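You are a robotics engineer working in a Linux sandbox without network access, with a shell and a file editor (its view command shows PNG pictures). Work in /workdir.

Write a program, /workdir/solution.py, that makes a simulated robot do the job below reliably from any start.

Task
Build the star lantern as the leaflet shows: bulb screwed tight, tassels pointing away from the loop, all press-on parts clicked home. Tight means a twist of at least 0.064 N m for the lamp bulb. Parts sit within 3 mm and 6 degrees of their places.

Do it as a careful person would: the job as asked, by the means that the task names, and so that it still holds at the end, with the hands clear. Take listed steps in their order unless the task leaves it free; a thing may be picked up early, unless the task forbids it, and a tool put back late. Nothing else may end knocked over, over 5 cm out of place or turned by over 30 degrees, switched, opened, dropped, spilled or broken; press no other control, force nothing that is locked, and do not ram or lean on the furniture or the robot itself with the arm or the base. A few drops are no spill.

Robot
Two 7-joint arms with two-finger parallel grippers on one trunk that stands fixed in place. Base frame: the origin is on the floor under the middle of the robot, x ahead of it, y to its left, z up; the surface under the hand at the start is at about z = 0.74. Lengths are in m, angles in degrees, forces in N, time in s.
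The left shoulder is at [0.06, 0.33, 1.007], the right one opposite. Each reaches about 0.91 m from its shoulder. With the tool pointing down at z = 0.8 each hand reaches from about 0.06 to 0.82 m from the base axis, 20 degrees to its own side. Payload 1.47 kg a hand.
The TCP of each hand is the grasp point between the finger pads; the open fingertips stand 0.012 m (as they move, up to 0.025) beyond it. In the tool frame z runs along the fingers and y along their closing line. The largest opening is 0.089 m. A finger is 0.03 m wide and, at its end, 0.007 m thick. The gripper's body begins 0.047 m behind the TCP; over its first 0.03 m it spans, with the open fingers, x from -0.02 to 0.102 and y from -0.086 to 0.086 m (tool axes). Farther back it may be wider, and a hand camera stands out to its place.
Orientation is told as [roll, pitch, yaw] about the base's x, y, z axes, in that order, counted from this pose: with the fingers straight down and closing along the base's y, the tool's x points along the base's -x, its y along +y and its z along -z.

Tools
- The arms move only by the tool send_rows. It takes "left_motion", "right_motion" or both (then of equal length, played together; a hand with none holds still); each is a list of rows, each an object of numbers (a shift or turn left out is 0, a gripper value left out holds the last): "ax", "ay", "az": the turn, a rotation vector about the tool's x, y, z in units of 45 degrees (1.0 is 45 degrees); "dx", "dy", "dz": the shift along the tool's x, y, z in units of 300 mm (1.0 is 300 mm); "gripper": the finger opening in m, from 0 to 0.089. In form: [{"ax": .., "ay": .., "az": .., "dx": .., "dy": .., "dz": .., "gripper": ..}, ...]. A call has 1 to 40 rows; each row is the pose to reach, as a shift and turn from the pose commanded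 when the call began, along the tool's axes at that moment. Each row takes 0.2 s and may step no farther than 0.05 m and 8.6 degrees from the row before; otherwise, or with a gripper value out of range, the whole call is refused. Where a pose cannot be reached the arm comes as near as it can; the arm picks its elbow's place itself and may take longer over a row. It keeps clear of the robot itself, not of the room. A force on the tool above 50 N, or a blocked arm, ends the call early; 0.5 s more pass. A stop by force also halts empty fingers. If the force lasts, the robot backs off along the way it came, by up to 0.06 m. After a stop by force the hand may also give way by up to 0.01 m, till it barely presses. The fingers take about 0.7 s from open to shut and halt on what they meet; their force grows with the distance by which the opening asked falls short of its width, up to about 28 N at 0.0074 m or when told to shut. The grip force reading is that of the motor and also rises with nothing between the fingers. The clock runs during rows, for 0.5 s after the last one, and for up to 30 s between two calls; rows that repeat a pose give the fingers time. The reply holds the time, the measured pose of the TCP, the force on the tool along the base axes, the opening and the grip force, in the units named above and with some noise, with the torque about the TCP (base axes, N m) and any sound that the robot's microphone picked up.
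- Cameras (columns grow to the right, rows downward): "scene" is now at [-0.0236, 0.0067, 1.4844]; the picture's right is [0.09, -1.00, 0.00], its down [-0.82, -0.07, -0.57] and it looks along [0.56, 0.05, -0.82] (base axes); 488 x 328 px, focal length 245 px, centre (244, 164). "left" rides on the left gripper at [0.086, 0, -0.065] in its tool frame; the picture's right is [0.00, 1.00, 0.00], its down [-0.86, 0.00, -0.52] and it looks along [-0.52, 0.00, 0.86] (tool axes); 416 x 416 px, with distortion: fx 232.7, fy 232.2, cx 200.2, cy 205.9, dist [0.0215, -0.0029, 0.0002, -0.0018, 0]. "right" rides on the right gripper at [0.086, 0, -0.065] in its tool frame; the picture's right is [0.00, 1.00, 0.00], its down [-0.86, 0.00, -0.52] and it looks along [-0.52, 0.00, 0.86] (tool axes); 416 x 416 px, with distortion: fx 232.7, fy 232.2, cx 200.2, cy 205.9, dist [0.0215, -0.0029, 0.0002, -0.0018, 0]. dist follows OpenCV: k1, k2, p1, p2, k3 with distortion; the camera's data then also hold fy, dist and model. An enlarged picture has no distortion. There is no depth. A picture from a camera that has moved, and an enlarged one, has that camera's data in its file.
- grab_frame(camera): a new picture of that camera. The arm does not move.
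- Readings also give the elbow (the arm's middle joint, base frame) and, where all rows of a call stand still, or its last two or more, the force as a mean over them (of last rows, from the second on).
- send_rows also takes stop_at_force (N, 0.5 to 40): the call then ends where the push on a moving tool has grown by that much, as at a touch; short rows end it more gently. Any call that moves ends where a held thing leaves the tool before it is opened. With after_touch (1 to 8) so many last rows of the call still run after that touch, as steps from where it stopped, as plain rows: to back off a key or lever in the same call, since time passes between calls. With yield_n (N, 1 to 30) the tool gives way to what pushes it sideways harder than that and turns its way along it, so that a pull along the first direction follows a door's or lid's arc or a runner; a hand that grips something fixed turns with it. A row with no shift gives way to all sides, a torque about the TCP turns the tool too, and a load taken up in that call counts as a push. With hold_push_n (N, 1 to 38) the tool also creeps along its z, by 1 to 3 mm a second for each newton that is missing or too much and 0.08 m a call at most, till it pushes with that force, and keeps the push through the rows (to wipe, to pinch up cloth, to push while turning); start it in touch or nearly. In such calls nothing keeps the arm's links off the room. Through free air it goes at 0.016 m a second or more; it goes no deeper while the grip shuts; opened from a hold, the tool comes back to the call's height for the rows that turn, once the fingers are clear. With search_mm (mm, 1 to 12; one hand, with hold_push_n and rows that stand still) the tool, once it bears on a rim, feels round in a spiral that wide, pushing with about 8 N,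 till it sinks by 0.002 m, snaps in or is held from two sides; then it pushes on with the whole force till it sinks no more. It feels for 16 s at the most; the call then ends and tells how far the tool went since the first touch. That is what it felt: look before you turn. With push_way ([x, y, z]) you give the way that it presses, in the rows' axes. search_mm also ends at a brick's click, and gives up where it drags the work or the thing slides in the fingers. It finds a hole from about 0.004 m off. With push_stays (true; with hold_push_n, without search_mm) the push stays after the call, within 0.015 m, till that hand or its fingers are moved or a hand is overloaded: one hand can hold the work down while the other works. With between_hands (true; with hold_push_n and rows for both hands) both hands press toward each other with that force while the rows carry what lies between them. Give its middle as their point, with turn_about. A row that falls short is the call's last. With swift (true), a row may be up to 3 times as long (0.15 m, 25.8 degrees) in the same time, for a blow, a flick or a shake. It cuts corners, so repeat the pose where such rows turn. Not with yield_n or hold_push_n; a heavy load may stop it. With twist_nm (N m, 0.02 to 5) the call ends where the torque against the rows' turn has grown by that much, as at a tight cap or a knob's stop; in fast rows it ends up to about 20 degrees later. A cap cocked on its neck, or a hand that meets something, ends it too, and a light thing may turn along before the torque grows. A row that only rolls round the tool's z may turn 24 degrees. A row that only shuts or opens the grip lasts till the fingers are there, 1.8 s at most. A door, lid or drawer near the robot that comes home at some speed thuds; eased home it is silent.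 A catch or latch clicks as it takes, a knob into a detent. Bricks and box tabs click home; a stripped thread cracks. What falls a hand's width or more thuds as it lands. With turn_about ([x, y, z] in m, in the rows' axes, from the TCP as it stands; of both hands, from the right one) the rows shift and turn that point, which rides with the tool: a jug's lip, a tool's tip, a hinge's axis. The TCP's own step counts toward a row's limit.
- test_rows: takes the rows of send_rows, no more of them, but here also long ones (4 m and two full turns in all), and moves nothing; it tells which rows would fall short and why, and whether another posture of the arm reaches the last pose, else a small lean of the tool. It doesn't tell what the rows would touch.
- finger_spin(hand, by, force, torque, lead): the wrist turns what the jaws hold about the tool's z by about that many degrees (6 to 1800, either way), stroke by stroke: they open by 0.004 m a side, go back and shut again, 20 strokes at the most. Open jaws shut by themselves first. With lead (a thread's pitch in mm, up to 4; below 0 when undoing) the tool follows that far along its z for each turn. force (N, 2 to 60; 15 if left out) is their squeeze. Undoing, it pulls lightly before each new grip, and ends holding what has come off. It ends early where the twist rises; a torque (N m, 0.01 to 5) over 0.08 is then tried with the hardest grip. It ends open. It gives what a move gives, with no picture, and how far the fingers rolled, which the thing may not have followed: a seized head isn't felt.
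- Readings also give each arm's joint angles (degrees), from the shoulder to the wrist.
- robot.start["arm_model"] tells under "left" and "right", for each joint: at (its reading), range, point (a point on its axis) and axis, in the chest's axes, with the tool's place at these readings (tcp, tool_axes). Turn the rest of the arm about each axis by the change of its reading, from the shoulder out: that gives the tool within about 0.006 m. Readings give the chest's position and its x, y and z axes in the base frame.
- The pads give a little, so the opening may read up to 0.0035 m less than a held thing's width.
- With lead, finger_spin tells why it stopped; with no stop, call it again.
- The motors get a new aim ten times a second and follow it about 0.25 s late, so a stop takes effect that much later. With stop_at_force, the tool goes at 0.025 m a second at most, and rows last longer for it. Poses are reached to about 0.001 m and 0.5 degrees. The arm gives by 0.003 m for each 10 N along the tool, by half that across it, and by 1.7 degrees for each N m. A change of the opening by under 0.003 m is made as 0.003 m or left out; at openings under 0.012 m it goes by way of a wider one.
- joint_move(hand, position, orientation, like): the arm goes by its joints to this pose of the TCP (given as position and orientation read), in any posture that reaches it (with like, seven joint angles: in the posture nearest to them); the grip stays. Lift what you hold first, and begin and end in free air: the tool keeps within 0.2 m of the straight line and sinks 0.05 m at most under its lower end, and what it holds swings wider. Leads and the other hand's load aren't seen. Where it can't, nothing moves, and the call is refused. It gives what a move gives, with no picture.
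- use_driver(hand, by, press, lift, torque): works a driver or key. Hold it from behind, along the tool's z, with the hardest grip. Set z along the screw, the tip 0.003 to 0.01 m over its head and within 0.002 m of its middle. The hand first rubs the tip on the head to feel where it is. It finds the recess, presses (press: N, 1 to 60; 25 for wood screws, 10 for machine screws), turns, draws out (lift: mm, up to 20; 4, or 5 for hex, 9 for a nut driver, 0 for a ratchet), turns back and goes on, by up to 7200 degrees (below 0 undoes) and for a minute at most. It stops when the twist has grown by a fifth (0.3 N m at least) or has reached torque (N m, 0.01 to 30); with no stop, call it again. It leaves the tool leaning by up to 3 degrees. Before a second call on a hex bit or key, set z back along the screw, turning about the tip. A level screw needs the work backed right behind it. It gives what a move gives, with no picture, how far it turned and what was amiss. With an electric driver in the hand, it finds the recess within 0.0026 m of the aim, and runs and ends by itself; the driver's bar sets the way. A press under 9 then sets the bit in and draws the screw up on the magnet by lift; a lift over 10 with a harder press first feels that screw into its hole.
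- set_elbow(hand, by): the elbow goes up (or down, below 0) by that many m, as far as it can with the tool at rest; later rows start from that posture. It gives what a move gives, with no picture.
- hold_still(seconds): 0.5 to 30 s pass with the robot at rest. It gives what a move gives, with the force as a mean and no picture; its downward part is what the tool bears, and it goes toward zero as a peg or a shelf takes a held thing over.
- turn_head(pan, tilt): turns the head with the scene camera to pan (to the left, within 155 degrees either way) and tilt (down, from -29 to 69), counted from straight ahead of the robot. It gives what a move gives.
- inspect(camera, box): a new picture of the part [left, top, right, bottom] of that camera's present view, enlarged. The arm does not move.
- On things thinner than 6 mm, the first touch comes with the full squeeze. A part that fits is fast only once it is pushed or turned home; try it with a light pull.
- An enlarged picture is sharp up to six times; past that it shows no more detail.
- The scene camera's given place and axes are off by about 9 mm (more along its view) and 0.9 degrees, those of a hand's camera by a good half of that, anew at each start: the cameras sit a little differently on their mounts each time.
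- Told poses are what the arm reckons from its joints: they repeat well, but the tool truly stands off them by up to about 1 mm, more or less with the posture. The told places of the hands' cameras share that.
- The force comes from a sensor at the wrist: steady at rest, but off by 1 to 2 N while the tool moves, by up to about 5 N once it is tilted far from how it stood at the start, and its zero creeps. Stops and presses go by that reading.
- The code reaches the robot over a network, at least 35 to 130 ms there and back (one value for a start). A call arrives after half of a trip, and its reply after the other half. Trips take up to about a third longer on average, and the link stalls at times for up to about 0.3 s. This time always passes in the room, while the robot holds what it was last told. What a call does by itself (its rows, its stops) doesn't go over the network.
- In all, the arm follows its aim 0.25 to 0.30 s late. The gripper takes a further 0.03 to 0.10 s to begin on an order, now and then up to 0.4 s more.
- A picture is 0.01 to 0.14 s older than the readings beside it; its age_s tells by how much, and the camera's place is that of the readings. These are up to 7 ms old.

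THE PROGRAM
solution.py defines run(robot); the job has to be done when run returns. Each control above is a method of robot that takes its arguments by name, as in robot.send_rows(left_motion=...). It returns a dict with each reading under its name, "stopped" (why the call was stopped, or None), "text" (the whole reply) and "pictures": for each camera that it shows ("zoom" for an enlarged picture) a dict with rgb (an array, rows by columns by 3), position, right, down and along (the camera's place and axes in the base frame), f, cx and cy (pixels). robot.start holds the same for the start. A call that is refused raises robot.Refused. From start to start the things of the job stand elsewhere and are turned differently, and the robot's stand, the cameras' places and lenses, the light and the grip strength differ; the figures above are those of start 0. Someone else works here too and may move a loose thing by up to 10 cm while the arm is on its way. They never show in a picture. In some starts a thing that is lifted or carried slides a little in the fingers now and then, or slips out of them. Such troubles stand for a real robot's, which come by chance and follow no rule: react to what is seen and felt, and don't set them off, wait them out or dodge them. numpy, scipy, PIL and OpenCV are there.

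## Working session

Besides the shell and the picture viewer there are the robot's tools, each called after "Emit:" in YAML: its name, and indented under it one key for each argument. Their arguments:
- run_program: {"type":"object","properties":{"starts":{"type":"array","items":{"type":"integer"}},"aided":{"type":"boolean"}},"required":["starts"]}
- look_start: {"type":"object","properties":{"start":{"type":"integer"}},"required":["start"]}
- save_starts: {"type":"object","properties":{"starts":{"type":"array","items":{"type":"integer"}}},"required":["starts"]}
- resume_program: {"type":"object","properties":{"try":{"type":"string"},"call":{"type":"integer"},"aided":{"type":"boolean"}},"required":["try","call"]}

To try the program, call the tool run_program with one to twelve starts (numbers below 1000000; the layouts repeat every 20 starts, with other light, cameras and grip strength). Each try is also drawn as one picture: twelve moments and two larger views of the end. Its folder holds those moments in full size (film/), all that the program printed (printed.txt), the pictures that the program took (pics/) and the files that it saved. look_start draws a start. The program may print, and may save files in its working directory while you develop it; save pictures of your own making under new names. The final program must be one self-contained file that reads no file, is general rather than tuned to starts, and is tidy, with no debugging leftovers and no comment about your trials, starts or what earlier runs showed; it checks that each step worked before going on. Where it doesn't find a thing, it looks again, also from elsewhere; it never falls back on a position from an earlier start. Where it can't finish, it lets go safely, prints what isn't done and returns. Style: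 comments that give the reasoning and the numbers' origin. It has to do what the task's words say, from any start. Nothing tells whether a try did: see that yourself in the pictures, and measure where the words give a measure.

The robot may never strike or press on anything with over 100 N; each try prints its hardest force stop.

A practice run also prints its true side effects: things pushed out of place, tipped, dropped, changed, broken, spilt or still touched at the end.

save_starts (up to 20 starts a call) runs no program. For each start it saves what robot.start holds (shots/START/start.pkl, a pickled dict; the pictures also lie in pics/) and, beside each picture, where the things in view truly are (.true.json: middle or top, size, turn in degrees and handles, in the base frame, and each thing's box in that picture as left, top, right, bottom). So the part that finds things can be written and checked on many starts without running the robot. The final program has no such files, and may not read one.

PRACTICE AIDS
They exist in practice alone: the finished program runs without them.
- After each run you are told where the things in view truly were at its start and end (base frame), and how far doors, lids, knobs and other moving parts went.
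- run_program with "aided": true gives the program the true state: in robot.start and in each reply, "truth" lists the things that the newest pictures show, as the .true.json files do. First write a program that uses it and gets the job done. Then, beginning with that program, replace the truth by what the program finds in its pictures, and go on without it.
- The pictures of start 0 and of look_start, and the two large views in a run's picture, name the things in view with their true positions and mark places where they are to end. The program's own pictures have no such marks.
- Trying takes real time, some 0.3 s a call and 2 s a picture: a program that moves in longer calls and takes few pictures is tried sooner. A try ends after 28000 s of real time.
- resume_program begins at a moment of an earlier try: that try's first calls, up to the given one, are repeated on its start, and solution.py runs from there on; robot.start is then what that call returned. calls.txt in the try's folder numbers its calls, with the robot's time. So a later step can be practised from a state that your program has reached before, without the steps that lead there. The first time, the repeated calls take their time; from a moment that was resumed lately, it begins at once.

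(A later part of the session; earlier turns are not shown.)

```bash
cd /workdir && cat dev/t5.py && cat dev/off.py && cat dev/hook.py | head -150
```

```text
exec(open('/workdir/dev/off.py').read())
import sys
ims=[]
for f in sys.argv[1:]:
    if not f.endswith('.pkl'): f=sorted(glob.glob(f'/workdir/runs/{f}/h*.pkl'))[-1]
    t,part,views,spot,reach,seat,r=restore(f)
    print(f,six(r[0].pose),r[1])
    ims+=[draw(v,[(part.shape,r[0].pose)],1) for v in (views*3)[:3]]
sheet(ims,3)
import glob,pickle,time,sys
exec(''.join(open(f).read() for f in sorted(glob.glob('/workdir/dev/p[0-9]_*.py')))); exec(open('/workdir/dev/hook.py').read())
class Cam: pass
def load(f):
    d=pickle.load(open(f,'rb')); c=Cam(); c.name=d['cam']; c.mount=d['mount']; c.white=d['white']; v=View(d['pic'],c)
    if d.get('tool') is not None: v.blockers=[(fingers(round(d['gap']/MM)),d['tool']),(BODY,d['tool'])]
    return v,d
def sheet(ims,cols,name='pics/m.png',w=None):
    if w: ims=[cv2.resize(i,(w,int(i.shape[0]*w/i.shape[1])),interpolation=cv2.INTER_AREA) for i in ims]
    h=max(i.shape[0] for i in ims); w=max(i.shape[1] for i in ims); M=np.zeros((h*((len(ims)+cols-1)//cols),w*cols,3),np.uint8)
    for k,i in enumerate(ims): M[k//cols*h:k//cols*h+i.shape[0],k%cols*w:k%cols*w+i.shape[1]]=i
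    Image.fromarray(M).save(name)
def label(im,t): im=im.copy(); cv2.putText(im,t,(4,16),0,0.5,(0,0,0),3); cv2.putText(im,t,(4,16),0,0.5,(255,255,255),1); return im
NAMES={'star slat':SLAT,'rosette':ROSETTE,'tassel':TASSEL,'centre star':STAR,'lamp shade':SHADE,'lamp bulb':BULB,'spacer bead':BEAD}
PAL={'red':(255,0,0),'orange':(255,140,0),'yellow':(255,255,0),'green':(0,200,0),'blue':(0,80,255),'magenta':(255,0,255),'white':(255,255,255),'brown':(110,60,20)}
Job.tried=[]
# ======================= dev harness =======================
import pickle, time, os, traceback
from PIL import Image
np.set_printoptions(precision=2, suppress=True, linewidth=200)
class Spy:
    def __init__(s, r, n=0): s._r=r; s.n=s.n0=n; s.start=r.start; s.Refused=r.Refused; s.truth={}; s.clock=0; s.last=None
    def __getattr__(s, name):
        f=getattr(s._r,name)
        def g(**kw):
            if s.n-s.n0>CAP and name!='grab_frame': raise SystemError('cap')
            s.n+=1; rep=f(**kw); s.last=rep; s.clock=rep.get('clock',s.clock)
            if 'truth' in rep and name in('inspect','grab_frame'): s.truth=rep['truth']
            if name=='inspect':
                p=rep['pictures']['zoom']; s.pic=(s.n,kw['camera'],p)
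            extra=[l for l in rep['text'].split('\n') if l.startswith('heard')]
            if name in('send_rows','finger_spin','joint_move'):
                h=kw.get('hand') or ('left' if 'left_motion' in kw else 'right')
                open('calls.log','a').write(f"{s.n} {s.clock:.1f} {name} {h} {np.array(rep[h+'_position'])*1000} {rep[h+'_orientation']} F{rep[h+'_wrist_force']} T{rep[h+'_torque']} gap {rep[h+'_finger_gap']} {kw.get('stop_at_force','')} {(rep['stopped'] or '')[:170]} {rep['text'][:400]*('search_mm' in kw)!r} {extra or ''} {rep.get('fingers rolled','')}\n")
            if extra: log('   ',*extra)
            return rep
        return g
def log(*a): open('log.txt','a').write(f'[{SPY.n} {SPY.clock:.0f}s] '+' '.join(map(str,a))+'\n')
def six(T): return np.r_[T[:3,3]/MM, Rotation.from_matrix(T[:3,:3]).as_euler('xyz',degrees=True)].round(2)
def draw(view, items, sc=2):
    im = cv2.resize(view.raw, None, fx=sc, fy=sc, interpolation=cv2.INTER_CUBIC)
    for shape, T in items:
        P, _ = shape.outline(apply(inv(T), view.eye)); P=apply(T,P)
        for u, v in view.project(P[view.sees(P)]):
            cv2.circle(im, (int(((u + .5) * sc - .5) * 16), int(((v + .5) * sc - .5) * 16)), 12, (0, 255, 255), -1, cv2.LINE_AA, 4)
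    return im
SHARED={'FITTINGS':FITTINGS,'BACK':BACK,'HOLE':HOLE,'SLAT_END':SLAT_END,'BODY':BODY,'PRINT':PRINT,**{p.name:p for p in PARTS},**{p.name+'.shape':p.shape for p in PARTS},**{'step '+s.name:s for s in STEPS}}
CLASSES={c.__name__:c for c in (Job,Link,Arm,Chain,Camera,View,Table,Thing,Shape,Plan)}
class Pk(pickle.Pickler):
    def persistent_id(s,o):
        if isinstance(o,Spy): return 'robot'
        if isinstance(o,type) and CLASSES.get(o.__name__) is o: return 'class '+o.__name__
        if isinstance(o,(Shape,Part,Step,Print)):
            for k,v in SHARED.items():
                if v is o: return k
    def reducer_override(s,o):
        if type(o).__name__ in CLASSES and not isinstance(o,type): return object.__new__,(type(o),),o.__dict__
        return NotImplemented
class Unpk(pickle.Unpickler):
    def persistent_load(s,k): return globals().get('SPY') if k=='robot' else CLASSES[k[6:]] if k.startswith('class ') else SHARED[k]
def save(o,name):
    with open(name,'wb') as f: Pk(f).dump(o)
def restore(name): return Unpk(open(name,'rb')).load()
def wrap(cls,name,after=None,before=None):
    f=getattr(cls,name)
    def g(self,*a,**k):
        c=before(self,*a,**k) if before else None
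        r=f(self,*a,**k)
        if after: after(self,r,c,*a,**k)
        return r
    setattr(cls,name,g)
def instrument():
    global fit,locate
    ol=locate
    def locate(views,part,guesses,reach=4*MM):
        r=ol(views,part,guesses,reach)
        if reach==2*MM and r[1]<.55: log(f'close {r[1]:.2f} n={len(views)}'); save([(v,[(part.shape,r[0])]) for v in views],f'c{SPY.n:03d}.pkl')
        return r
    of=fit; LAST=[]
    def fit(views,model,T,*a,**k):
        r=of(views,model,T,*a,**k); LAST.append((views,model,T,r)); return r
    def shot(tag,view,items):
        save((view,items),f'v{SPY.n:03d}_{tag}.pkl')
    def plan_done(j,p,c,step):
        log('plan',step.name,p.arm.name,'' if p.direct else 'TURN',f'cost {p.cost:.1f} at',six(p.thing.pose).round(),'grip',six(p.grip@DOWN).round(),f'tilt {tilt(p.thing.pose@p.grip):.0f} cpu {time.time()-c:.1f}')
    wrap(Job,'best_plan',plan_done,lambda j,s:time.time())
    def held(j,r,c,arm):
        T=arm.pose@arm.held[1]; L=[x[3][1] for x in LAST if x[0][0] is r]; log(f'held {max(L[1::2]):.2f}/{L[-1]:.2f} n={len(L)//2} change',six(inv(c)@arm.held[1]),'gap',arm.gap); shot('held',r,[(arm.held[0].shape,T)])
    wrap(Job,'measure_held',held,lambda j,arm:arm.held[1])
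    def lant(j,r,c,view):
        sc=[x[3][1] for x in LAST if x[1] is PRINT][-1]; log(f'lantern {sc:.2f} change',six(inv(c)@j.table.lantern)); LAST.clear()
    wrap(Job,'see_lantern',lant,lambda j,view:j.table.lantern)
    def chk(j,r,c,arm,step):
        log(f'check {step.name}',*(f'{x[3][1]:.2f}' for x in LAST[-2:]),six(inv(j.table.lantern@step.seat)@r)); shot('check',LAST[-1][0][0],[(x[1],x[3][0]) for x in LAST[-2:]])
    wrap(Job,'check',chk)
    def fallen(t,r,c,part,views,spot,reach,hints=None,more=()):
        log('hunt',part.name,(spot/MM).round(),len(views),'views ->',six(r[0].pose).round(),'in place' if t.in_place(SPY.step,r[0].pose) else '',f'best {r[1]:.2f} cpu {time.time()-c:.1f}')
        save((t,part,views,spot,reach,hints,r),f'h{SPY.n:03d}.pkl')
    wrap(Table,'find_fallen',fallen,lambda t,*a:time.time())
    wrap(Arm,'feel_for_hole',lambda a,r,c:log('search',*((a.pose-c[0])[:3,3]/MM).round(1),f'F{a.force[2]:.0f} {SPY.clock-c[1]:.0f}s',(a.stopped or '')[:90]),lambda a:(a.pose,SPY.clock))
    wrap(Job,'lay_down',lambda j,r,c,arm:log('laid',six(arm.pose@pose(.03*Z)@c).round(),f'tilt {tilt(arm.pose):.0f}'),lambda j,arm:arm.held[1])
    def low(arm,r,c,T,force=4): log('  lower',r,'short by',(arm.pose-T)[:3,3]/MM,'F',arm.force)
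    wrap(Arm,'lower',low)
    def bear(arm,r,c,limit,idle): log('  bear',limit,'went',(arm.pose-c)[:3,3]/MM,'F',arm.force)
    wrap(Arm,'bear_down',bear,lambda arm,*a:arm.pose)
    wrap(Table,'gather',lambda t,r,c,*a:(log('gathered',[(x.part.name,(x.middle*1000).round().tolist()) for x in t.loose if x not in c],'missing',[p.name for p in PARTS if t.missing(p)>0]) if any(x not in c for x in t.loose) else None),lambda t,*a:list(t.loose))
    def rev(t,r,c,view,low,high):
        gone=[(x,p) for x,p in c if x not in t.loose]
        if gone: log('lost',*[x.part.name for x,p in gone]); save((view,[(x.part.shape,q) for x,p in gone for q in (p,x.pose)]),f'v{SPY.n:03d}_lost.pkl')
    wrap(Table,'review',rev,lambda t,*a:[(x,x.pose) for x in t.loose])
    oi=Trouble.__init__
    def ti(self,*a):
        log('TROUBLE',*a,traceback.extract_stack()[-2].name,*(f'{x[3][1]:.2f}' for x in LAST[-3:])); oi(self,*a)
        if LAST: shot('trouble',LAST[-1][0][-1],[(LAST[-1][1],LAST[-1][3][0])])
    Trouble.__init__=ti
    def start(j,step,snaps):
        log('=====',step.name,f'real {time.time()-T0:.0f}'); save(j,f'job{SPY.n:03d}.pkl'); SPY.step=step
    wrap(Job,'fit_part',None,start)
    for f in EXTRA: f()
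    wrap(Job,'prepare',lambda j,r,c:log('prepared',six(j.table.lantern),[six(a.camera.mount) for a in j.arms]))
def final(robot):
    t=robot.grab_frame(camera='scene').get('truth')
    if not t: return
    back=[x for x in t if x['name']=='lantern back'][0]; L=pose(back['centre'])@turn(Z,back['yaw']+90)@pose((-.011,0,-.016))
    names={'star slat':SLAT,'rosette':ROSETTE,'tassel':TASSEL,'centre star':STAR,'lamp shade':SHADE,'lamp bulb':BULB,'spacer bead':BEAD}
    out=[]
    for st in STEPS:
        c=apply(L@st.seat,(st.part.shape.corners.min(0)+st.part.shape.corners.max(0))/2*[st.part is not STAR,1,1]); xs=[x for x in t if names.get(x['name']) is st.part]
        if not xs: out.append(f'{st.name}:unseen'); continue
        x=min(xs,key=lambda x:norm(x['centre']-c)); d=(x['centre']-c)/MM
        yaw=(x['yaw']-back['yaw']+{SLAT:-90-heading(st.seat[:,0])}.get(st.part,0)); p={SLAT:180,STAR:72,ROSETTE:30,TASSEL:360}.get(st.part)
        out.append(f"{st.name}:{d.round().astype(int).tolist()}"+(f"y{(yaw+p/2)%p-p/2:.0f}" if p else '')+(f"t{x['tilt']}" if x['tilt'] else ''))
    log('FINAL',' '.join(out).replace(', ',','))
_run=run
CAP=800; RESUME=None; EXTRA=[]
def run(robot):
    global SPY,T0
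    T0=time.time(); SPY=Spy(robot); instrument()
    try:
        if RESUME:
            SPY.n=SPY.n0=int(RESUME.split('job')[-1][:-4]); job=restore(RESUME)
            Job.__new__=lambda cls,*a:job; Job.__init__=lambda *a:None; Job.prepare=lambda self:None
            ofp=Job.fit_part; Job.fit_part=lambda j,step,n:None if step in j.table.fitted else ofp(j,step,n)
        _run(SPY)
    except Exception: log(traceback.format_exc()[-900:]); print('EXC')
    final(robot)
    log('end',f'real {time.time()-T0:.0f}')
```

```bash
cd /workdir && cat dev/p3*.py
```

```text
# ---------------------------------------------------------------------------------------------
# Seeing

# Hue (degrees) and saturation once the white of the lantern's print has been made neutral.
# Each entry: the range of hues, the least saturation and the least brightness. The table's saturation
# stays under 0.25.
COLOURS = {'red': (345, 372, 0.4, 0.1), 'orange': (12, 33, 0.45, 0.45), 'yellow': (33, 62, 0.4, 0.3),
           'green': (100, 190, 0.3, 0.1), 'blue': (195, 250, 0.35, 0.1), 'magenta': (305, 345, 0.35, 0.1),
           'brown': (8, 34, 0.33, 0.1)}


def coloured(image, colours):
    hue, saturation, value = cv2.split(cv2.cvtColor(image.astype(np.float32), cv2.COLOR_RGB2HSV))
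    found = np.zeros(hue.shape, bool)
    for colour in colours:
        if colour == 'white':
            found |= (value > 0.55) & ((saturation < 0.055) | ((hue > 150) & (saturation < 0.3)))
        else:
            low, high, vivid, bright = COLOURS[colour]
            found |= ((hue - low) % 360 < high - low) & (saturation > vivid) & (value > bright)
    return found


def painted(size, polygons, rim):
    """A mask of convex polygons, widened by a rim of so many cells."""
    mask = np.zeros(size, np.uint8)
    for corners in polygons:
        cv2.fillConvexPoly(mask, cv2.convexHull((corners.clip(-2000, 2000) * 16).astype(np.int32)), 1, shift=4)
    return cv2.dilate(mask, np.ones((2 * rim + 1,) * 2)) > 0


class Camera:
    """A camera with what has been learnt about it: how it sits on its mount, and its colour cast."""

    def __init__(self, link, name):
        self.link, self.name = link, name
        self.mount, self.white = np.eye(4), np.full(3, 200.0)
        self.whole = self.take([0, 0, *link.start['pictures'][name]['rgb'].shape[1::-1]])

    def take(self, box):
        """Enlarged pictures are free of distortion, so no others are used."""
        reply = self.link.call('inspect', camera=self.name, box=[int(round(side)) for side in box])
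        return View(reply['pictures']['zoom'], self)

    def look(self):
        self.whole = self.take([0, 0, *self.whole.size])
        return self.whole

    def zoom(self, points, place):
        """A picture of just these points; place is where the camera stands now."""
        size = self.whole.size
        pixels = self.whole.project(apply(self.whole.place @ inv(place), points)).clip(0, size)
        low, high = pixels.min(0), pixels.max(0)
        half = size / 2 * np.clip(((high - low) / size).max(), 1 / 5, 1)
        middle = np.clip((low + high) / 2, half, size - half)
        return self.take([*(middle - half), *(middle + half)])


class View:
    """A picture with its camera's pose, and the (shape, pose) pairs known to stand in its way."""

    def __init__(self, picture, camera):
        self.raw, self.camera, self.blockers = picture['rgb'], camera, []
        self.size = np.array(self.raw.shape[1::-1])
        self.focal, self.centre = picture['f'], np.array([picture['cx'], picture['cy']]) - 0.5
        axes = Rotation.from_matrix(np.c_[picture['right'], picture['down'], picture['along']])
        self.told = pose(picture['position'], axes.as_matrix())

    @property
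    def place(self):
        return self.told @ self.camera.mount

    @property
    def eye(self):
        return self.place[:3, 3]

    def project(self, points):
        ahead = (points - self.eye) @ self.place[:3, :3]
        return self.centre + self.focal * ahead[..., :2] / ahead[..., 2:].clip(MM)

    def onto(self, z, points):
        """Where the lines of sight through the points meet the level z."""
        rays = points - self.eye
        return self.eye + rays * (z - self.eye[2]) / rays[..., 2:]

    def sample(self, pixels):
        """The colours at a two-dimensional array of pixels, with white as 1."""
        u, v = np.moveaxis(pixels.astype(np.float32), -1, 0)
        colours = cv2.remap(self.raw.astype(np.float32), u, v, cv2.INTER_CUBIC, borderMode=cv2.BORDER_REPLICATE)
        return (colours.clip(0) / self.camera.white).astype(np.float32)

    def sees(self, points):
        pixels = self.project(points)
        seen = ((pixels > 3) & (pixels < self.size - 4)).all(1)
        for shape, T in self.blockers:
            back = inv(T)
            seen[seen] = ~shape.hides(apply(back, points[seen]), apply(back, self.eye), margin=0.5 * MM)
        return seen

    def chart(self, colours, grid):
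        """For a grid of points: 1 where it shows one of the colours, -1 where not, 0 where unseen."""
        found = coloured(self.sample(self.project(grid)), colours)
        return np.where(found, 1, -1).astype(np.float32) * self.sees(grid.reshape(-1, 3)).reshape(found.shape)

    def mask(self, pieces):
        """The pixels that show any of the convex pieces."""
        return painted(self.size[::-1], map(self.project, pieces), 1)

    def grain(self, grid):
        """For a grid of points: the direction of the edges there, as cosine and sine of twice its angle."""
        dx, dy = np.gradient(cv2.GaussianBlur(self.sample(self.project(grid)), (0, 0), 0.7), axis=(0, 1))
        doubled = np.dstack([(dy * dy - dx * dx).sum(2), (-2 * dx * dy).sum(2)])
        return cv2.GaussianBlur(doubled / ((dx * dx + dy * dy).sum(2)[..., None] + 0.03 ** 2), (0, 0), 0.7)


def level_grid(low, high, z, cell):
    x, y = np.mgrid[low[0]:high[0]:cell, low[1]:high[1]:cell]
    return np.dstack([x, y, np.full_like(x, z)])


def find_edges(view, marks, along, reach, unit, pale_inside, vote):
    """For each mark, the likeliest edge within reach across it: its normal, its pixel and a weight.

    reach is in units of so many pixels. With vote, the marks first agree on a common shift.
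    """
    pixels = view.project(marks)
    tangent = view.project(marks + 0.1 * MM * along) - pixels
    tangent /= norm(tangent, axis=1, keepdims=True)
    normal = tangent[:, ::-1] * [1, -1]
    offsets = np.arange(-reach - 2, reach + 2.1, 0.5)
    across = pixels[:, None] + normal[:, None] * offsets[:, None] * unit
    profile = sum(view.sample(across + side * unit * tangent[:, None]) for side in (-1, 0, 1)) / 3
    change = profile[:, 3:] - profile[:, :-3]
    # Red tells both the white and the yellow of the print from its green.
    strength = change[..., 0].clip(0) if pale_inside else norm(change, axis=2)
    offsets = (offsets[4:-1] + offsets[1:-4]) / 2
    before, here, after = strength[:, :-2], strength[:, 1:-1], strength[:, 2:]
    rows, expected, spread = np.arange(len(marks)), np.zeros(len(marks)), reach
    if vote:
        shifts = np.array([shift for shift in itertools.product(offsets[::2], repeat=2) if norm(shift) <= reach])
        columns = (2 * (shifts @ normal.T - offsets[0])).round().astype(int).clip(0, len(offsets) - 1)
        votes = np.sqrt(here.clip(0, 0.3))[rows, columns].mean(1) * (1 - 0.1 * (norm(shifts, axis=1) / reach) ** 2)
        expected, spread = normal @ shifts[votes.argmax()], max(2, reach / 2)
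    merit = np.sqrt(here) * ((here > after) & (here >= before)) * np.exp(-((offsets - expected[:, None]) / spread) ** 2)
    best = rows, merit.argmax(1)
    a, b, c = before[best], here[best], after[best]
    offset = offsets[best[1]] + 0.25 * np.clip((a - c) / (a - 2 * b + c - 1e-9), -1, 1)
    return normal, pixels + normal * offset[:, None] * unit, np.clip((b - 0.02) / 0.06, 0, 1) * (merit[best] > 0)


def fit(views, model, T, play, axes=np.eye(3), reach=3 * MM, start=None, least=20):
    """Moves the model from T, or from start, until its edges lie on those in the pictures.

    play holds the likely shifts (mm) and turns (degrees) from T along the axes. Returns the pose
    and the share of the visible edges that was found in the worst view, about 0.8 for a true fit.
    """
    play = np.r_[np.array(play[:3]) * MM, np.radians(play[3:])]
    pivot = pose(apply(T, model.marks.mean(0)), axes)
    local = inv(pivot) @ T
    x = np.zeros(6) if start is None else motion(inv(pivot) @ start @ inv(local)) / play

    def moved(x):
        return pivot @ nudge(x * play) @ local

    def misses(x):
        T = moved(x)
        return [((view.project(apply(T, marks)) - edge) * normal).sum(1) / unit
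                for view, marks, normal, edge, unit in matches]

    for wide in (1, 0.7, 0.45, 0.2, 0, 0):
        matches, weights, spans = [], [], []
        for view in views:
            scale = view.focal / norm(pivot[:3, 3] - view.eye)
            unit = max(1, 0.25 * MM * scale)  # the shapes are true to about a quarter of a millimetre
            span = 2 * max(1.5, reach * scale / unit / 2) ** wide
            marks, along = model.outline(apply(inv(moved(x)), view.eye))
            seen = view.sees(apply(moved(x), marks))
            if seen.sum() < least:
                return T, 0.0
            normal, edge, weight = find_edges(view, apply(moved(x), marks[seen]), along[seen] @ moved(x)[:3, :3].T,
                                              span, unit, model is PRINT, vote=wide == 1)
            matches.append((view, marks[seen], normal, edge, unit))
            weights.append(weight)
            spans.append(np.full(len(weight), span))
        span = np.hstack(spans)
        slopes = (np.array([np.hstack(misses(x + 1e-3 * e)) for e in np.eye(6)]) - np.hstack(misses(x))).T / 1e-3
        for strictness in (1, 2, 4, 4) if wide == 1 else (3, 4, 4):
            miss = np.hstack(misses(x))
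            w = np.hstack(weights) / (1 + (strictness * miss / span) ** 2) ** 2 / (0.5 * span) ** 2
            x = x - np.linalg.solve(slopes.T @ (slopes * w[:, None]) + np.eye(6), slopes.T @ (w * miss) + x)
    return moved(x), min(np.mean(weight * np.exp(-(miss / 1.2) ** 2)) for weight, miss in zip(weights, misses(x)))


def settle(views, shape, T, play, good):
    """Fits a shape, and then again from kicks off the best fit until it is good or gets no better.

    The kicks, along and about the shape's own axes, get a fit out of a rut such as a slat's long
    edges in place but not its ends.
    """
    def framed(T):
        return np.mean([view.sees(apply(T, shape.cloud)).mean() for view in views]) + 1e-9

    def attempt(U):  # a fit gains nothing by moving what does not match out of sight
        for reach in (4 * MM, 1.5 * MM):
            U, score = fit(views, shape, U, play, U[:3, :3], reach)
        return U, score * min(1, framed(U) / framed(T))

    steps = np.r_[[2.5 * MM] * 3, np.minimum(3 * MM / shape.radii, 0.25)]
    counts = np.r_[2 + np.ptp(shape.corners, axis=0) // 0.06, 2, 2, 2] * (np.array(play) >= 1)
    kicks = [pose(shape.middle) @ nudge(side * k * step) @ pose(-shape.middle)
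             for step, count in zip(np.diag(steps), counts) for k in np.arange(count) + 1 for side in (1, -1)]
    best, start = attempt(T), None
    while best is not start and best[1] < good:
        start = best
        for kick in kicks:
            result = attempt(start[0] @ kick)
            if result[1] > best[1] + 0.03:
                best = result
    return best


def best_shift(chart, pattern):
    """The best score of a square pattern on a chart, and the cell where its middle then lies."""
    half = len(pattern) // 2
    scores = cv2.matchTemplate(cv2.copyMakeBorder(chart, *[half] * 4, cv2.BORDER_CONSTANT), pattern, cv2.TM_CCORR)
    return scores.max(), np.unravel_index(scores.argmax(), scores.shape)


def search_lantern(view, low, high, z):
    """The lantern's rough pose, but for a multiple of 72 degrees, or None."""
    cell = 2.5 * MM
    grid = level_grid(low, high, z, cell)
    chart, face = view.chart(('green',), grid), PRINT.green(cell)
    middle = (len(face) // 2,) * 2
    score, at, angle = max((*best_shift(chart, cv2.warpAffine(face, cv2.getRotationMatrix2D(middle, a, 1), face.shape)), a)
                           for a in range(0, 72, 2))
    return pose(grid[at]) @ turn(Z, angle) if score > 0.2 * np.abs(face).sum() else None


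def covered(view, pieces, grid, rim=2):
    """The cells of a level grid at which the view shows the convex pieces."""
    corner, cell = grid[0, 0], grid[1, 0, 0] - grid[0, 0, 0]
    return painted(grid.shape[:2], [(view.onto(corner[2], piece) - corner)[:, 1::-1] / cell for piece in pieces], rim)


def likeness(view, shape, T, square):
    """A pattern that scores up to 1 for the shape's colour and up to 1 for the grain of its edges."""
    inside, corner = covered(view, shape.placed(T), square, 0), square[0, 0]
    colour = 2.0 * inside - cv2.dilate(inside.astype(np.uint8), np.ones((7, 7)))
    marks, along = shape.outline(apply(inv(T), view.eye))
    spots, ahead = (view.onto(corner[2], apply(T, points)) for points in (marks, marks + MM * along))
    way = (ahead - spots) @ [1, 1j, 0]
    length = np.abs(way) + 1e-9
    grain = np.zeros(inside.shape, complex)
    cells = ((spots - corner)[:, :2] / (square[1, 0, 0] - corner[0])).round().astype(int).clip(0, len(square) - 1)
    np.add.at(grain, tuple(cells.T), way ** 2 / length / length.sum())
    return np.dstack([colour / np.abs(colour).sum(), grain.real, grain.imag]).astype(np.float32)


def search_part(view, part, low, high, floor, wanted):
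    """Things of the part's colour and outline that lie on a level: for each, its likeliest poses.

    wanted tells for a grid of points whether to search there.
    """
    corners, middle = part.shape.corners, part.shape.middle
    radius = norm(corners - middle, axis=1).max()
    cell = np.clip(radius / 30, 0.7 * MM, 2 * MM)
    half = int(1.3 * radius / cell) + 4
    rests = [part.lying(turn(*rest), floor) for rest in part.rests]
    grid = level_grid(low, high, apply(rests[0], middle)[2], cell)
    colour = view.chart(part.colours, grid) * wanted(grid)
    chart = np.dstack([colour, view.grain(grid) * np.abs(colour)[..., None]]).astype(np.float32)
    thin, wide, long = np.sort(np.ptp(corners, axis=0)) / cell
    untried, things = colour > 0, []
    for _ in range(12):
        _, labels, stats, _ = cv2.connectedComponentsWithStats(untried.astype(np.uint8))
        areas = stats[1:, 4] * (stats[1:, 4] < 6 * wide * long)
        if areas.max(initial=0) < 0.25 * thin * long:
            break
        blob = labels == areas.argmax() + 1
        cells, margin = np.argwhere(blob), min(half, 45)
        window = tuple(slice(max(a - margin, 0), b + margin) for a, b in zip(cells.min(0), cells.max(0)))
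        centre, guesses = grid[blob].mean(0), []
        square = level_grid(centre - half * cell, centre + (half + 0.5) * cell, centre[2], cell)
        for T in rests:
            period = (part.period or 1) if abs(T[2, 2]) > 0.9 else 360
            for angle in np.arange(0, period, min(np.degrees(4 * MM / radius), 8, period / 5) if period > 1 else 1):
                guess = pose(centre * [1, 1, 0]) @ turn(Z, angle) @ T
                score, at = best_shift(chart[window], likeness(view, part.shape, guess, square))
                guesses.append((score, pose(grid[window][at] - centre) @ guess))
        guesses.sort(key=lambda guess: -guess[0])
        if guesses[0][0] < 0.5:
            untried &= ~blob
            continue
        likely = []
        for score, T in guesses:
            if score > guesses[0][0] - 0.2 and len(likely) < 3 and all(apart(T, U)[1] > 25 for U in likely):
                likely.append(T)
        things.append(likely)
        taken = covered(view, part.shape.placed(likely[0]), grid)
        chart[taken] = 0  # what one thing explains cannot stand for another
        untried &= ~taken if (taken & blob).any() else ~blob
    return things


def search_space(views, charts, shape, low, high):
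    """The few poses, of all there are in a box, in which a shape best covers the 1s of each view's chart.

    Poses drawn at random climb by ever smaller random steps.
    """
    def merit(points):
        pixels = [view.project(points).round().astype(int).clip(0, view.size - 1) for view in views]
        return sum(chart[at[..., 1], at[..., 0]] for chart, at in zip(charts, pixels)) / len(views)

    def rated(places, axes):
        points = places[..., None, :] + probes @ np.swapaxes(axes, -1, -2)
        return np.where(points[..., 2] > low[2], merit(points).clip(-0.45) ** 3, -0.5).mean(-1)

    random = np.random.default_rng(0)
    probes = (random.choice(shape.cloud, 80) - shape.middle) * random.uniform(0.5, 2, (80, 1)).clip(0, 1)
    probes -= np.sign(probes) * np.minimum(np.abs(probes), MM)  # inside the shape, most of them just so
    spots = np.mgrid[tuple(slice(a, b, 4 * MM) for a, b in zip(low, high))].reshape(3, -1).T
    spots = spots[merit(spots) > 0.45]
    if not len(spots):
        return []
    places, axes = random.choice(spots, 20000), Rotation.random(20000, random).as_matrix()
    kept = np.argsort(-rated(places, axes))[:300]
    places, axes, rows = places[kept], axes[kept], np.arange(300)
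    for scale in np.geomspace(1, 0.12, 16):
        steps = random.normal(size=(16, 300, 6)) * scale * np.r_[np.ptp(probes, axis=0) / 12 + MM, 4 * MM / shape.radii]
        steps[0] = 0
        places = places + (axes @ steps[..., :3, None])[..., 0]
        axes = axes @ Rotation.from_rotvec(steps[..., 3:].reshape(-1, 3)).as_matrix().reshape(16, 300, 3, 3)
        best = rated(places, axes).argmax(0)
        places, axes = places[best, rows], axes[best, rows]
    merits, found = rated(places, axes), []
    for k in np.argsort(-merits):
        T = pose(places[k], axes[k]) @ pose(-shape.middle)
        cloud = apply(T, shape.cloud)
        if merits[k] > max(0.1, merits.max() - 0.15) and len(found) < 4 and all(
                KDTree(apply(U, shape.cloud)).query(cloud)[0].mean() > 2.5 * MM for U in found):
            found.append(T)
    return found
```

```bash
cd /workdir && cat dev/p1*.py dev/p2*.py
```

```text
"""Builds the star lantern: finds each part, carries it to its place, presses it home and checks it.

Poses are 4 x 4 matrices in metres. Shapes are written in millimetres, as they were measured in
enlarged pictures. The fits leave less than a millimetre of play, which is less than the error of
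the arms and cameras, so a held part and the lantern are always measured by the same camera from
the same spot: the errors common to both then drop out.
"""
import contextlib
import functools
import itertools
import re
from dataclasses import dataclass

import cv2
import numpy as np
from numpy.linalg import inv, norm
from scipy.optimize import least_squares
from scipy.spatial import ConvexHull, KDTree
from scipy.spatial.transform import Rotation

MM = 0.001
X, Y, Z = np.eye(3)
DOWN = np.diag([-1.0, 1.0, -1.0, 1.0])  # the tool at roll, pitch and yaw 0
TABLE = 0.74                            # the height that the task gives; the cameras refine it


class Trouble(Exception):
    """A step did not go as it should and has to be tried anew."""


class Refusal(Trouble):
    """The robot would not do what was asked, and has not moved."""


class Link:
    """The robot's controls, with an ear on every reply: only its snap tells that a part is home."""

    def __init__(self, robot):
        self.robot, self.start, self.snaps = robot, robot.start, 0

    def call(self, control, **arguments):
        try:
            reply = getattr(self.robot, control)(**arguments)
        except self.robot.Refused as refusal:
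            raise Refusal(f'{control} was refused: {refusal}') from refusal
        self.snaps += bool(re.search(r'heard:.*(snap|click)', reply['text']))
        return reply


# ---------------------------------------------------------------------------------------------
# Poses and shapes

def pose(position=(0, 0, 0), axes=np.eye(3)):
    T = np.eye(4)
    T[:3, :3], T[:3, 3] = axes, position
    return T


def turn(axis, degrees):
    return pose(axes=Rotation.from_rotvec(np.radians(degrees) * axis).as_matrix())


def nudge(x):
    """The pose of a shift x[:3] and a rotation vector x[3:]."""
    return pose(x[:3], Rotation.from_rotvec(x[3:]).as_matrix())


def motion(T):
    """The shift and the rotation vector of a pose."""
    return np.r_[T[:3, 3], Rotation.from_matrix(T[:3, :3]).as_rotvec()]


def raised(T, height):
    return pose(height * Z) @ T


def apply(T, points):
    return np.asarray(points) @ T[:3, :3].T + T[:3, 3]


def apart(A, B):
    """Distance and angle (degrees) between two poses."""
    cosine = (np.trace(A[:3, :3].T @ B[:3, :3]) - 1) / 2
    return norm(A[:3, 3] - B[:3, 3]), np.degrees(np.arccos(np.clip(cosine, -1, 1)))


def tilt(T):
    """How far a tool leans from pointing straight down, in degrees."""
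    return np.degrees(np.arccos(np.clip(-T[2, 2], -1, 1)))


def heading(direction):
    return np.degrees(np.arctan2(direction[1], direction[0]))


def polar(radius, degrees, z=0.0):
    return np.array([radius * np.cos(np.radians(degrees)), radius * np.sin(np.radians(degrees)), z])


def lathe(*profile, at=(0, 0, 0)):
    """Corners of a round body, from (radius, height) pairs."""
    step = 10 if max(profile)[0] > 6 else 20
    return np.array([polar(r, a, z) + at for r, z in profile for a in range(0, 360, step)]) * MM


def ring(radius, z, x=0):
    """The rim of a hole, as a thin disc just off the face."""
    return lathe((radius, z - 0.005), (radius, z + 0.005), at=(x, 0, 0))


def block(xs, ys, zs):
    return np.array(list(itertools.product(xs, ys, zs))) * MM


def toothed(count, outer, inner, heights):
    """One convex wedge for each point of a star or tooth of a wheel."""
    half = 180 / count
    wedge = [(0, 0), (inner, -half), (outer, 0), (inner, half)]
    return [np.array([polar(r, a + 2 * half * k, z) for r, a in wedge for z in heights]) * MM
            for k in range(count)]


class Shape:
    """A union of convex pieces, each given by its corners."""

    def __init__(self, *pieces):
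        self.pieces, self.planes, marks, cloud, volumes = pieces, [], [], [], []
        for k, corners in enumerate(pieces):
            hull = ConvexHull(corners)
            faces = hull.equations
            volumes.append(hull.volume)
            self.planes.append(np.unique(faces.round(7), axis=0))
            for face, (ends, neighbours) in enumerate(zip(hull.simplices, hull.neighbors)):
                for i, other in enumerate(neighbours):
                    if other > face and faces[face, :3] @ faces[other, :3] < 0.9999:
                        a, b = corners[np.delete(ends, i)]
                        count = int(np.ceil(norm(b - a) / (1.5 * MM)))
                        spots = a + np.outer((np.arange(count) + 0.5) / count, b - a)
                        rest = np.r_[(b - a) / norm(b - a), faces[face, :3], faces[other, :3], k]
                        # Long edges get fewer marks, or they would outvote the ends of a slat.
                        marks.append(np.c_[spots, np.tile(rest, (count, 1))][::max(1, count // 25)])
                        cloud.extend(spots)
        # Marks along all edges: place, direction, the normals of the two faces, and the piece.
        self.marks, self.along, self.left, self.right, self.owner = np.hsplit(np.vstack(marks), [3, 6, 9, 12])
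        self.corners = np.vstack(pieces)
        self.middle = np.average([corners.mean(0) for corners in pieces], 0, volumes)
        self.cloud = np.array(cloud)[np.unique(np.round(np.array(cloud) / (3 * MM)), axis=0, return_index=True)[1]]
        spread = ((self.cloud - self.middle) ** 2).mean(0)
        self.radii = np.sqrt(spread.sum() - spread)  # about its three axes

    def placed(self, T):
        return [apply(T, piece) for piece in self.pieces]

    def distance(self, points):
        """A lower bound of the distance to the nearest of the points; below zero if one is inside."""
        return min((points @ p[:, :3].T + p[:, 3]).max(1).min(initial=1.0) for p in self.planes)

    def hides(self, points, eye, owner=None, margin=0.05 * MM):
        """Which points are hidden from the eye by pieces other than their owner."""
        hidden = np.zeros(len(points), bool)
        for k, planes in enumerate(self.planes):
            slope = (eye - points) @ planes[:, :3].T + 1e-12
            crossing = (margin - points @ planes[:, :3].T - planes[:, 3]) / slope
            enters = np.where(slope < 0, crossing, 0).max(1).clip(0)
            leaves = np.where(slope > 0, crossing, 1).min(1)
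            hidden |= (enters < leaves) & (owner != k)
        return hidden

    def outline(self, eye):
        """The marks on the silhouette and on visible sharp edges, with their directions."""
        left, right = (((eye - self.marks) * normal).sum(1) > 0 for normal in (self.left, self.right))
        sharp = (self.left * self.right).sum(1) < 0.5
        shown = np.flatnonzero((left != right) | (left & sharp))
        shown = shown[~self.hides(self.marks[shown], eye, self.owner[shown, 0])]
        return self.marks[shown], self.along[shown]


# ---------------------------------------------------------------------------------------------
# The kit. A part's origin is the mouth of the hole in its underside (the bulb's: its tip), and its
# z points up once it is fitted. The lantern's origin is the middle of its face, with x to the loop.

@dataclass(frozen=True, eq=False)
class Hold:
    """Where the pads may lie on a part. They close along the frame's y, and the tool may lean about it."""
    frame: np.ndarray
    width: float
    cost: float


def holds(width, z, xs=(0,), spins=(0,)):
    return tuple(Hold(pose(np.array([x, 0, z]) * MM) @ turn(Z, spin), width * MM, 0.3 * rank)
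                 for rank, x in enumerate(xs) for spin in spins)


def tipped(axis, *angles):
    return tuple((axis, angle) for angle in angles)


@dataclass(frozen=True, eq=False)
class Part:
    name: str
    shape: Shape
    colours: tuple
    period: float             # degrees about its z after which it looks the same; 0 if it is round
    rests: tuple              # (axis, degrees) from upright: the ways it lies when it is laid out
    lays: tuple               # the ways in which it may be let go: it stays so, or falls upright
    holds: tuple              # those with which it can be fitted
    bare: float               # the fingers then stay this far above its underside (the bead drops home)
    crown: tuple = None       # press-on parts: the height of the face to press, and the finger gap for it
    reversible: bool = False  # whether it is the same upside down

    def turns(self):
        return [turn(Z, angle) for angle in range(0, 360, self.period or 15)]

    def nearest(self, T, near):
        """Of the poses that look like T, the one that is turned least from near."""
        if self.reversible and T[:3, 2] @ near[:3, 2] < 0:
            T = self.flipped(T)
        R = T[:3, :3].T @ near[:3, :3]
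        angle = heading([R[0, 0] + R[1, 1], R[1, 0] - R[0, 1]])
        return T @ turn(Z, round(angle / self.period) * self.period if self.period else angle)

    def flipped(self, T, axis=X, degrees=180):
        return T @ pose(self.shape.middle) @ turn(axis, degrees) @ pose(-self.shape.middle)

    def levelled(self, T):
        """T turned the short way so that one of its sides is down, and then tipped onto each of the others."""
        up = max((side * axis for axis in (X, Y, Z) for side in (1, -1)), key=lambda axis: T[2, :3] @ axis)
        hinge = np.cross(up, T[2, :3])
        T = self.flipped(T, hinge / (norm(hinge) + 1e-9), np.degrees(np.arcsin(norm(hinge))))
        return [T] + [self.flipped(T, axis, degrees) for axis in (X, Y) for degrees in (90, 180, 270)]

    def lying(self, T, floor):
        """The turn of T, with the part's middle over the origin and its lowest corner on the floor."""
        T = pose(axes=T[:3, :3]) @ pose(-self.shape.middle)
        return raised(T, floor - apply(T, self.shape.corners)[:, 2].min())


UPRIGHT, LYING = tipped(Y, 0), tipped(Y, 90)
HOLE = Shape(ring(2.9, -0.1))  # in the underside of a rosette, the star and a tassel

BULB = Part('bulb', Shape(lathe((4, 0), (6.75, 3.1), (6.75, 17.5)),
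                          lathe((9.1, 17.6), (12.5, 23), (12.5, 38), (9.5, 44), (4, 46))),
            ('white',), 0, LYING, tipped(Y, 90, -90), holds(25, 31), 12 * MM)
SHADE = Part('shade', Shape(lathe((24.05, 0), (24.05, 54.2)), ring(21, -0.1), lathe((2.8, 54.3), (2.8, 62), (2.2, 63))),
             ('orange',), 0, LYING + UPRIGHT, tipped(Y, 0, 90, -90), holds(48, 32), 9 * MM, crown=(54 * MM, 16 * MM))
SLAT = Part('slat', Shape(block((-129, 129), (-7.9, 7.9), (0, 6)),
                          *(ring(2.9, z, x) for x in (-118.9, 118.9) for z in (-0.1, 6.1))),
            ('red',), 180, UPRIGHT, tipped(X, 0, 50, -50, 130, -130, 180), holds(16, 3, (50, 60, 40, 75, 20), (180,)), 0.8 * MM,
            reversible=True)
SLAT_END = Shape(block((105, 129), (-7.9, 7.9), (0, 6)), ring(2.9, 6.1, 118.9))
BEAD = Part('bead', Shape(lathe((7, 0), (7, 18)), ring(2.9, -0.1), ring(2.9, 18.1)),
            ('blue',), 0, UPRIGHT + LYING, tipped(Y, 0, 90, -90), holds(13.6, 10), -12 * MM, reversible=True)
ROSETTE = Part('rosette', Shape(*(apply(turn(Z, 15), tooth) for tooth in toothed(12, 15.8, 13.5, (2.4, 14.1))),
                                lathe((13, 0), (13, 2.39)), lathe((6.9, 14.11), (5, 17.3))),
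               ('yellow', 'red'), 30, UPRIGHT, tipped(Y, 0, 25, -25, 90, -90, 180), holds(30, 8), 2 * MM, crown=(16 * MM, 0))
STAR = Part('star', Shape(*toothed(5, 23.8, 12, (1.5, 12.8)), lathe((7, 0), (7, 1.49))),
            ('white',), 72, UPRIGHT, tipped(Y, 0, 25, -25, -90, 180), holds(45.6, 7, (7.4,), (0, 180)), 2 * MM, crown=(14 * MM, 0))
TASSEL = Part('tassel', Shape(lathe((8.9, 0), (8.9, 12.5), (8.4, 13)), block((8, 21), (-3.9, 3.9), (1, 7.5)),
                              block((21.1, 31.2), (-7.2, 7.2), (-5.8, 9.3)),
                              *(apply(pose(np.array([30, 2.73 * k, 0]) * MM) @ turn(Z, 3.15 * k),
                                      block((0, length), (-1.25, 1.25), (-5.8, 10)))
                                for k, length in zip(np.arange(-2.5, 3), (43, 40) * 3))),
              ('yellow', 'magenta'), 360, UPRIGHT, tipped(X, 0, 20, -20, 90, -90, 180), holds(18, 7, spins=(0, 180)), 2 * MM,
              crown=(13 * MM, 0))
PARTS = (SLAT, TASSEL, ROSETTE, SHADE, BEAD, STAR, BULB)

# The posts in the order in which the slats join them, with the heights of collar and top (mm).
POSTS = [polar(125, 144 * k) for k in range(5)]
COLLARS, POST_TOPS = (0, 0, 6, 12, 18), (39, 21, 27, 33, 39)
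PEGS = [np.array([-131.6, y, 0]) for y in (30, -30)]
DISC, FACE = 146 * MM, 10 * MM  # the back's radius, and its face's height over the table
MAT, RAILS = 2 * MM, 14 * MM     # the heights of the mat under it, and of the rails under the slats
FITTINGS = Shape(*(lathe((2.5, 0), (2.5, top - 1), (1.7, top), at=at) for at, top in zip(POSTS, POST_TOPS)),
                 *(lathe((7, 0), (7, collar), at=at) for at, collar in zip(POSTS, COLLARS) if collar),
                 *(lathe((2.8, 0), (2.8, 8), (2, 9), at=at) for at in PEGS),
                 lathe((10.5, 0), (10.5, 18)), lathe((20.7, 0), (20.7, 7)))
BACK = Shape(*(lathe((radius, -8), (radius, 0)) for radius in range(146, 30, -16)),  # in rings, to mark its face too
             lathe((11, -5), (11, -2), at=(157, 0, 0)))                              # the loop


@dataclass(frozen=True, eq=False)
class Step:
    name: str
    part: Part
    seat: np.ndarray  # the part's pose on the lantern
    entry: float      # how far above the seat it first meets its post, peg or socket


def leaflet_steps():
    def step(name, part, at, z, entry, facing=0):
        return Step(name, part, pose((at + z * Z) * MM) @ turn(Z, facing), entry * MM)

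    def slat(k):
        a, b = k, (k + 1) % 5
        return step(f'slat {k + 1}', SLAT, (POSTS[a] + POSTS[b]) / 2, 6 * k,
                    max(POST_TOPS[a], POST_TOPS[b]) - 6 * k, heading(POSTS[b] - POSTS[a]))

    middle = np.zeros(3)
    return [step('bulb', BULB, middle, 1, 17), step('shade', SHADE, middle, 0, 7),
            *map(slat, range(4)), step('bead', BEAD, POSTS[0], 6, 33), slat(4),
            *(step(f'rosette {k + 1}', ROSETTE, POSTS[k], POST_TOPS[k] - 8, 8, 15) for k in range(5)),
            step('star', STAR, middle, 54, 9),
            *(step(f'tassel {k + 1}', TASSEL, PEGS[k], 0, 9, 180) for k in range(2))]


STEPS = leaflet_steps()


class Print:
    """The pattern on the lantern's face: a star, and 40 dots of 4 mm radius round the rim."""
    star = np.array([polar((125, 47.7)[k % 2], 36 * k) for k in range(10)]) * MM
    dots = np.array([polar(138, 9 * k) for k in range(40)]) * MM
    whites = np.array([polar(r, 72 * k + a) for k in range(5) for r, a in ((50, -12), (65, -7), (80, -4), (45, -20))]) * MM

    def __init__(self):
        marks = [(dot + polar(4 * MM, a), polar(1, a + 90)) for dot in self.dots for a in range(0, 360, 30)]
        for a, b in zip(self.star, np.roll(self.star, -1, axis=0)):
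            marks += [(a + (b - a) * t, (b - a) / norm(b - a)) for t in np.linspace(0.1, 0.9, 20)]
        self.marks, self.along = np.array(marks).transpose(1, 0, 2)

    def outline(self, eye):
        """All edges run anticlockwise round what is pale."""
        return self.marks, self.along

    def patches(self, colours):
        """The convex patches that have one of the colours: each point of the star is half yellow, half white."""
        halves = [np.array([0 * X, self.star[k], self.star[k - 9]]) for k in range(10)]
        dots = [dot + lathe((4, 0)) for dot in self.dots]
        return [patch for k, patch in enumerate(halves + dots) if ('yellow', 'white')[k % 2] in colours]

    def green(self, cell):
        """A map of the face: 1 where it is green, -1 where it is pale and just outside it."""
        size = int((DISC + 10 * MM) / cell)
        x, y = np.mgrid[-size:size + 1, -size:size + 1] * cell
        face = np.where(np.hypot(x, y) < DISC, 1, -1 * (np.hypot(x, y) < size * cell)).astype(np.float32)
        for corners in [self.star] + [dot + lathe((4, 0)) for dot in self.dots]:
            cv2.fillPoly(face, [((corners[:, 1::-1] / cell + size) * 16).astype(np.int32)], -1, shift=4)
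        return face


PRINT = Print()

# ---------------------------------------------------------------------------------------------
# The hand, in tool axes, as measured in side views

PAD = 16 * MM  # half a finger's width
OPENING, RELEASE = 12 * MM, 8 * MM  # by how much the fingers open wider than a part, to take it and to let go
BODY = Shape(block((-25, 25), (-51, 51), (-47, -130)))
BULK = Shape(*BODY.pieces, block((-60, -30), (-18, 18), (-85, -130)),      # the box on its back
             np.vstack([block((70, 108), (-16, 16), (-80, -95)), block((94,), (-16, 16), (-64,)),
                        block((30,), (-8, 8), (-130,))]),                  # the camera on its stalk
             lathe((45, -130), (50, -190), (105, -215), (105, -290)))      # the wrist


def fingertip(gap):
    """How far the fingertips stand beyond the TCP: they swing on links of 55 mm."""
    return 0.012 + np.sqrt(0.055 ** 2 - (0.035465 - (0.0889 - gap) / 2) ** 2) - 0.04204


@functools.cache
def fingers(gap_mm):
    tip = fingertip(gap_mm * MM) / MM
    pad = block((-16, 16), (0, 8), (0, -40))
    back = np.vstack([block((-8, 8), (0, 8), (0,)), block((-8, 8), (15,), (-9,)), block((-14, 14), (0, 30), (-55,))])
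    knuckle = np.vstack([block((-8, 8), (0, 30), (-55,)), block((-8, 8), (0, 54), (-68, -80))])
    return Shape(*((piece + np.array([0, gap_mm / 2, tip]) * MM) * [1, side, 1]
                   for piece in (pad, back, knuckle) for side in (1, -1)))
```

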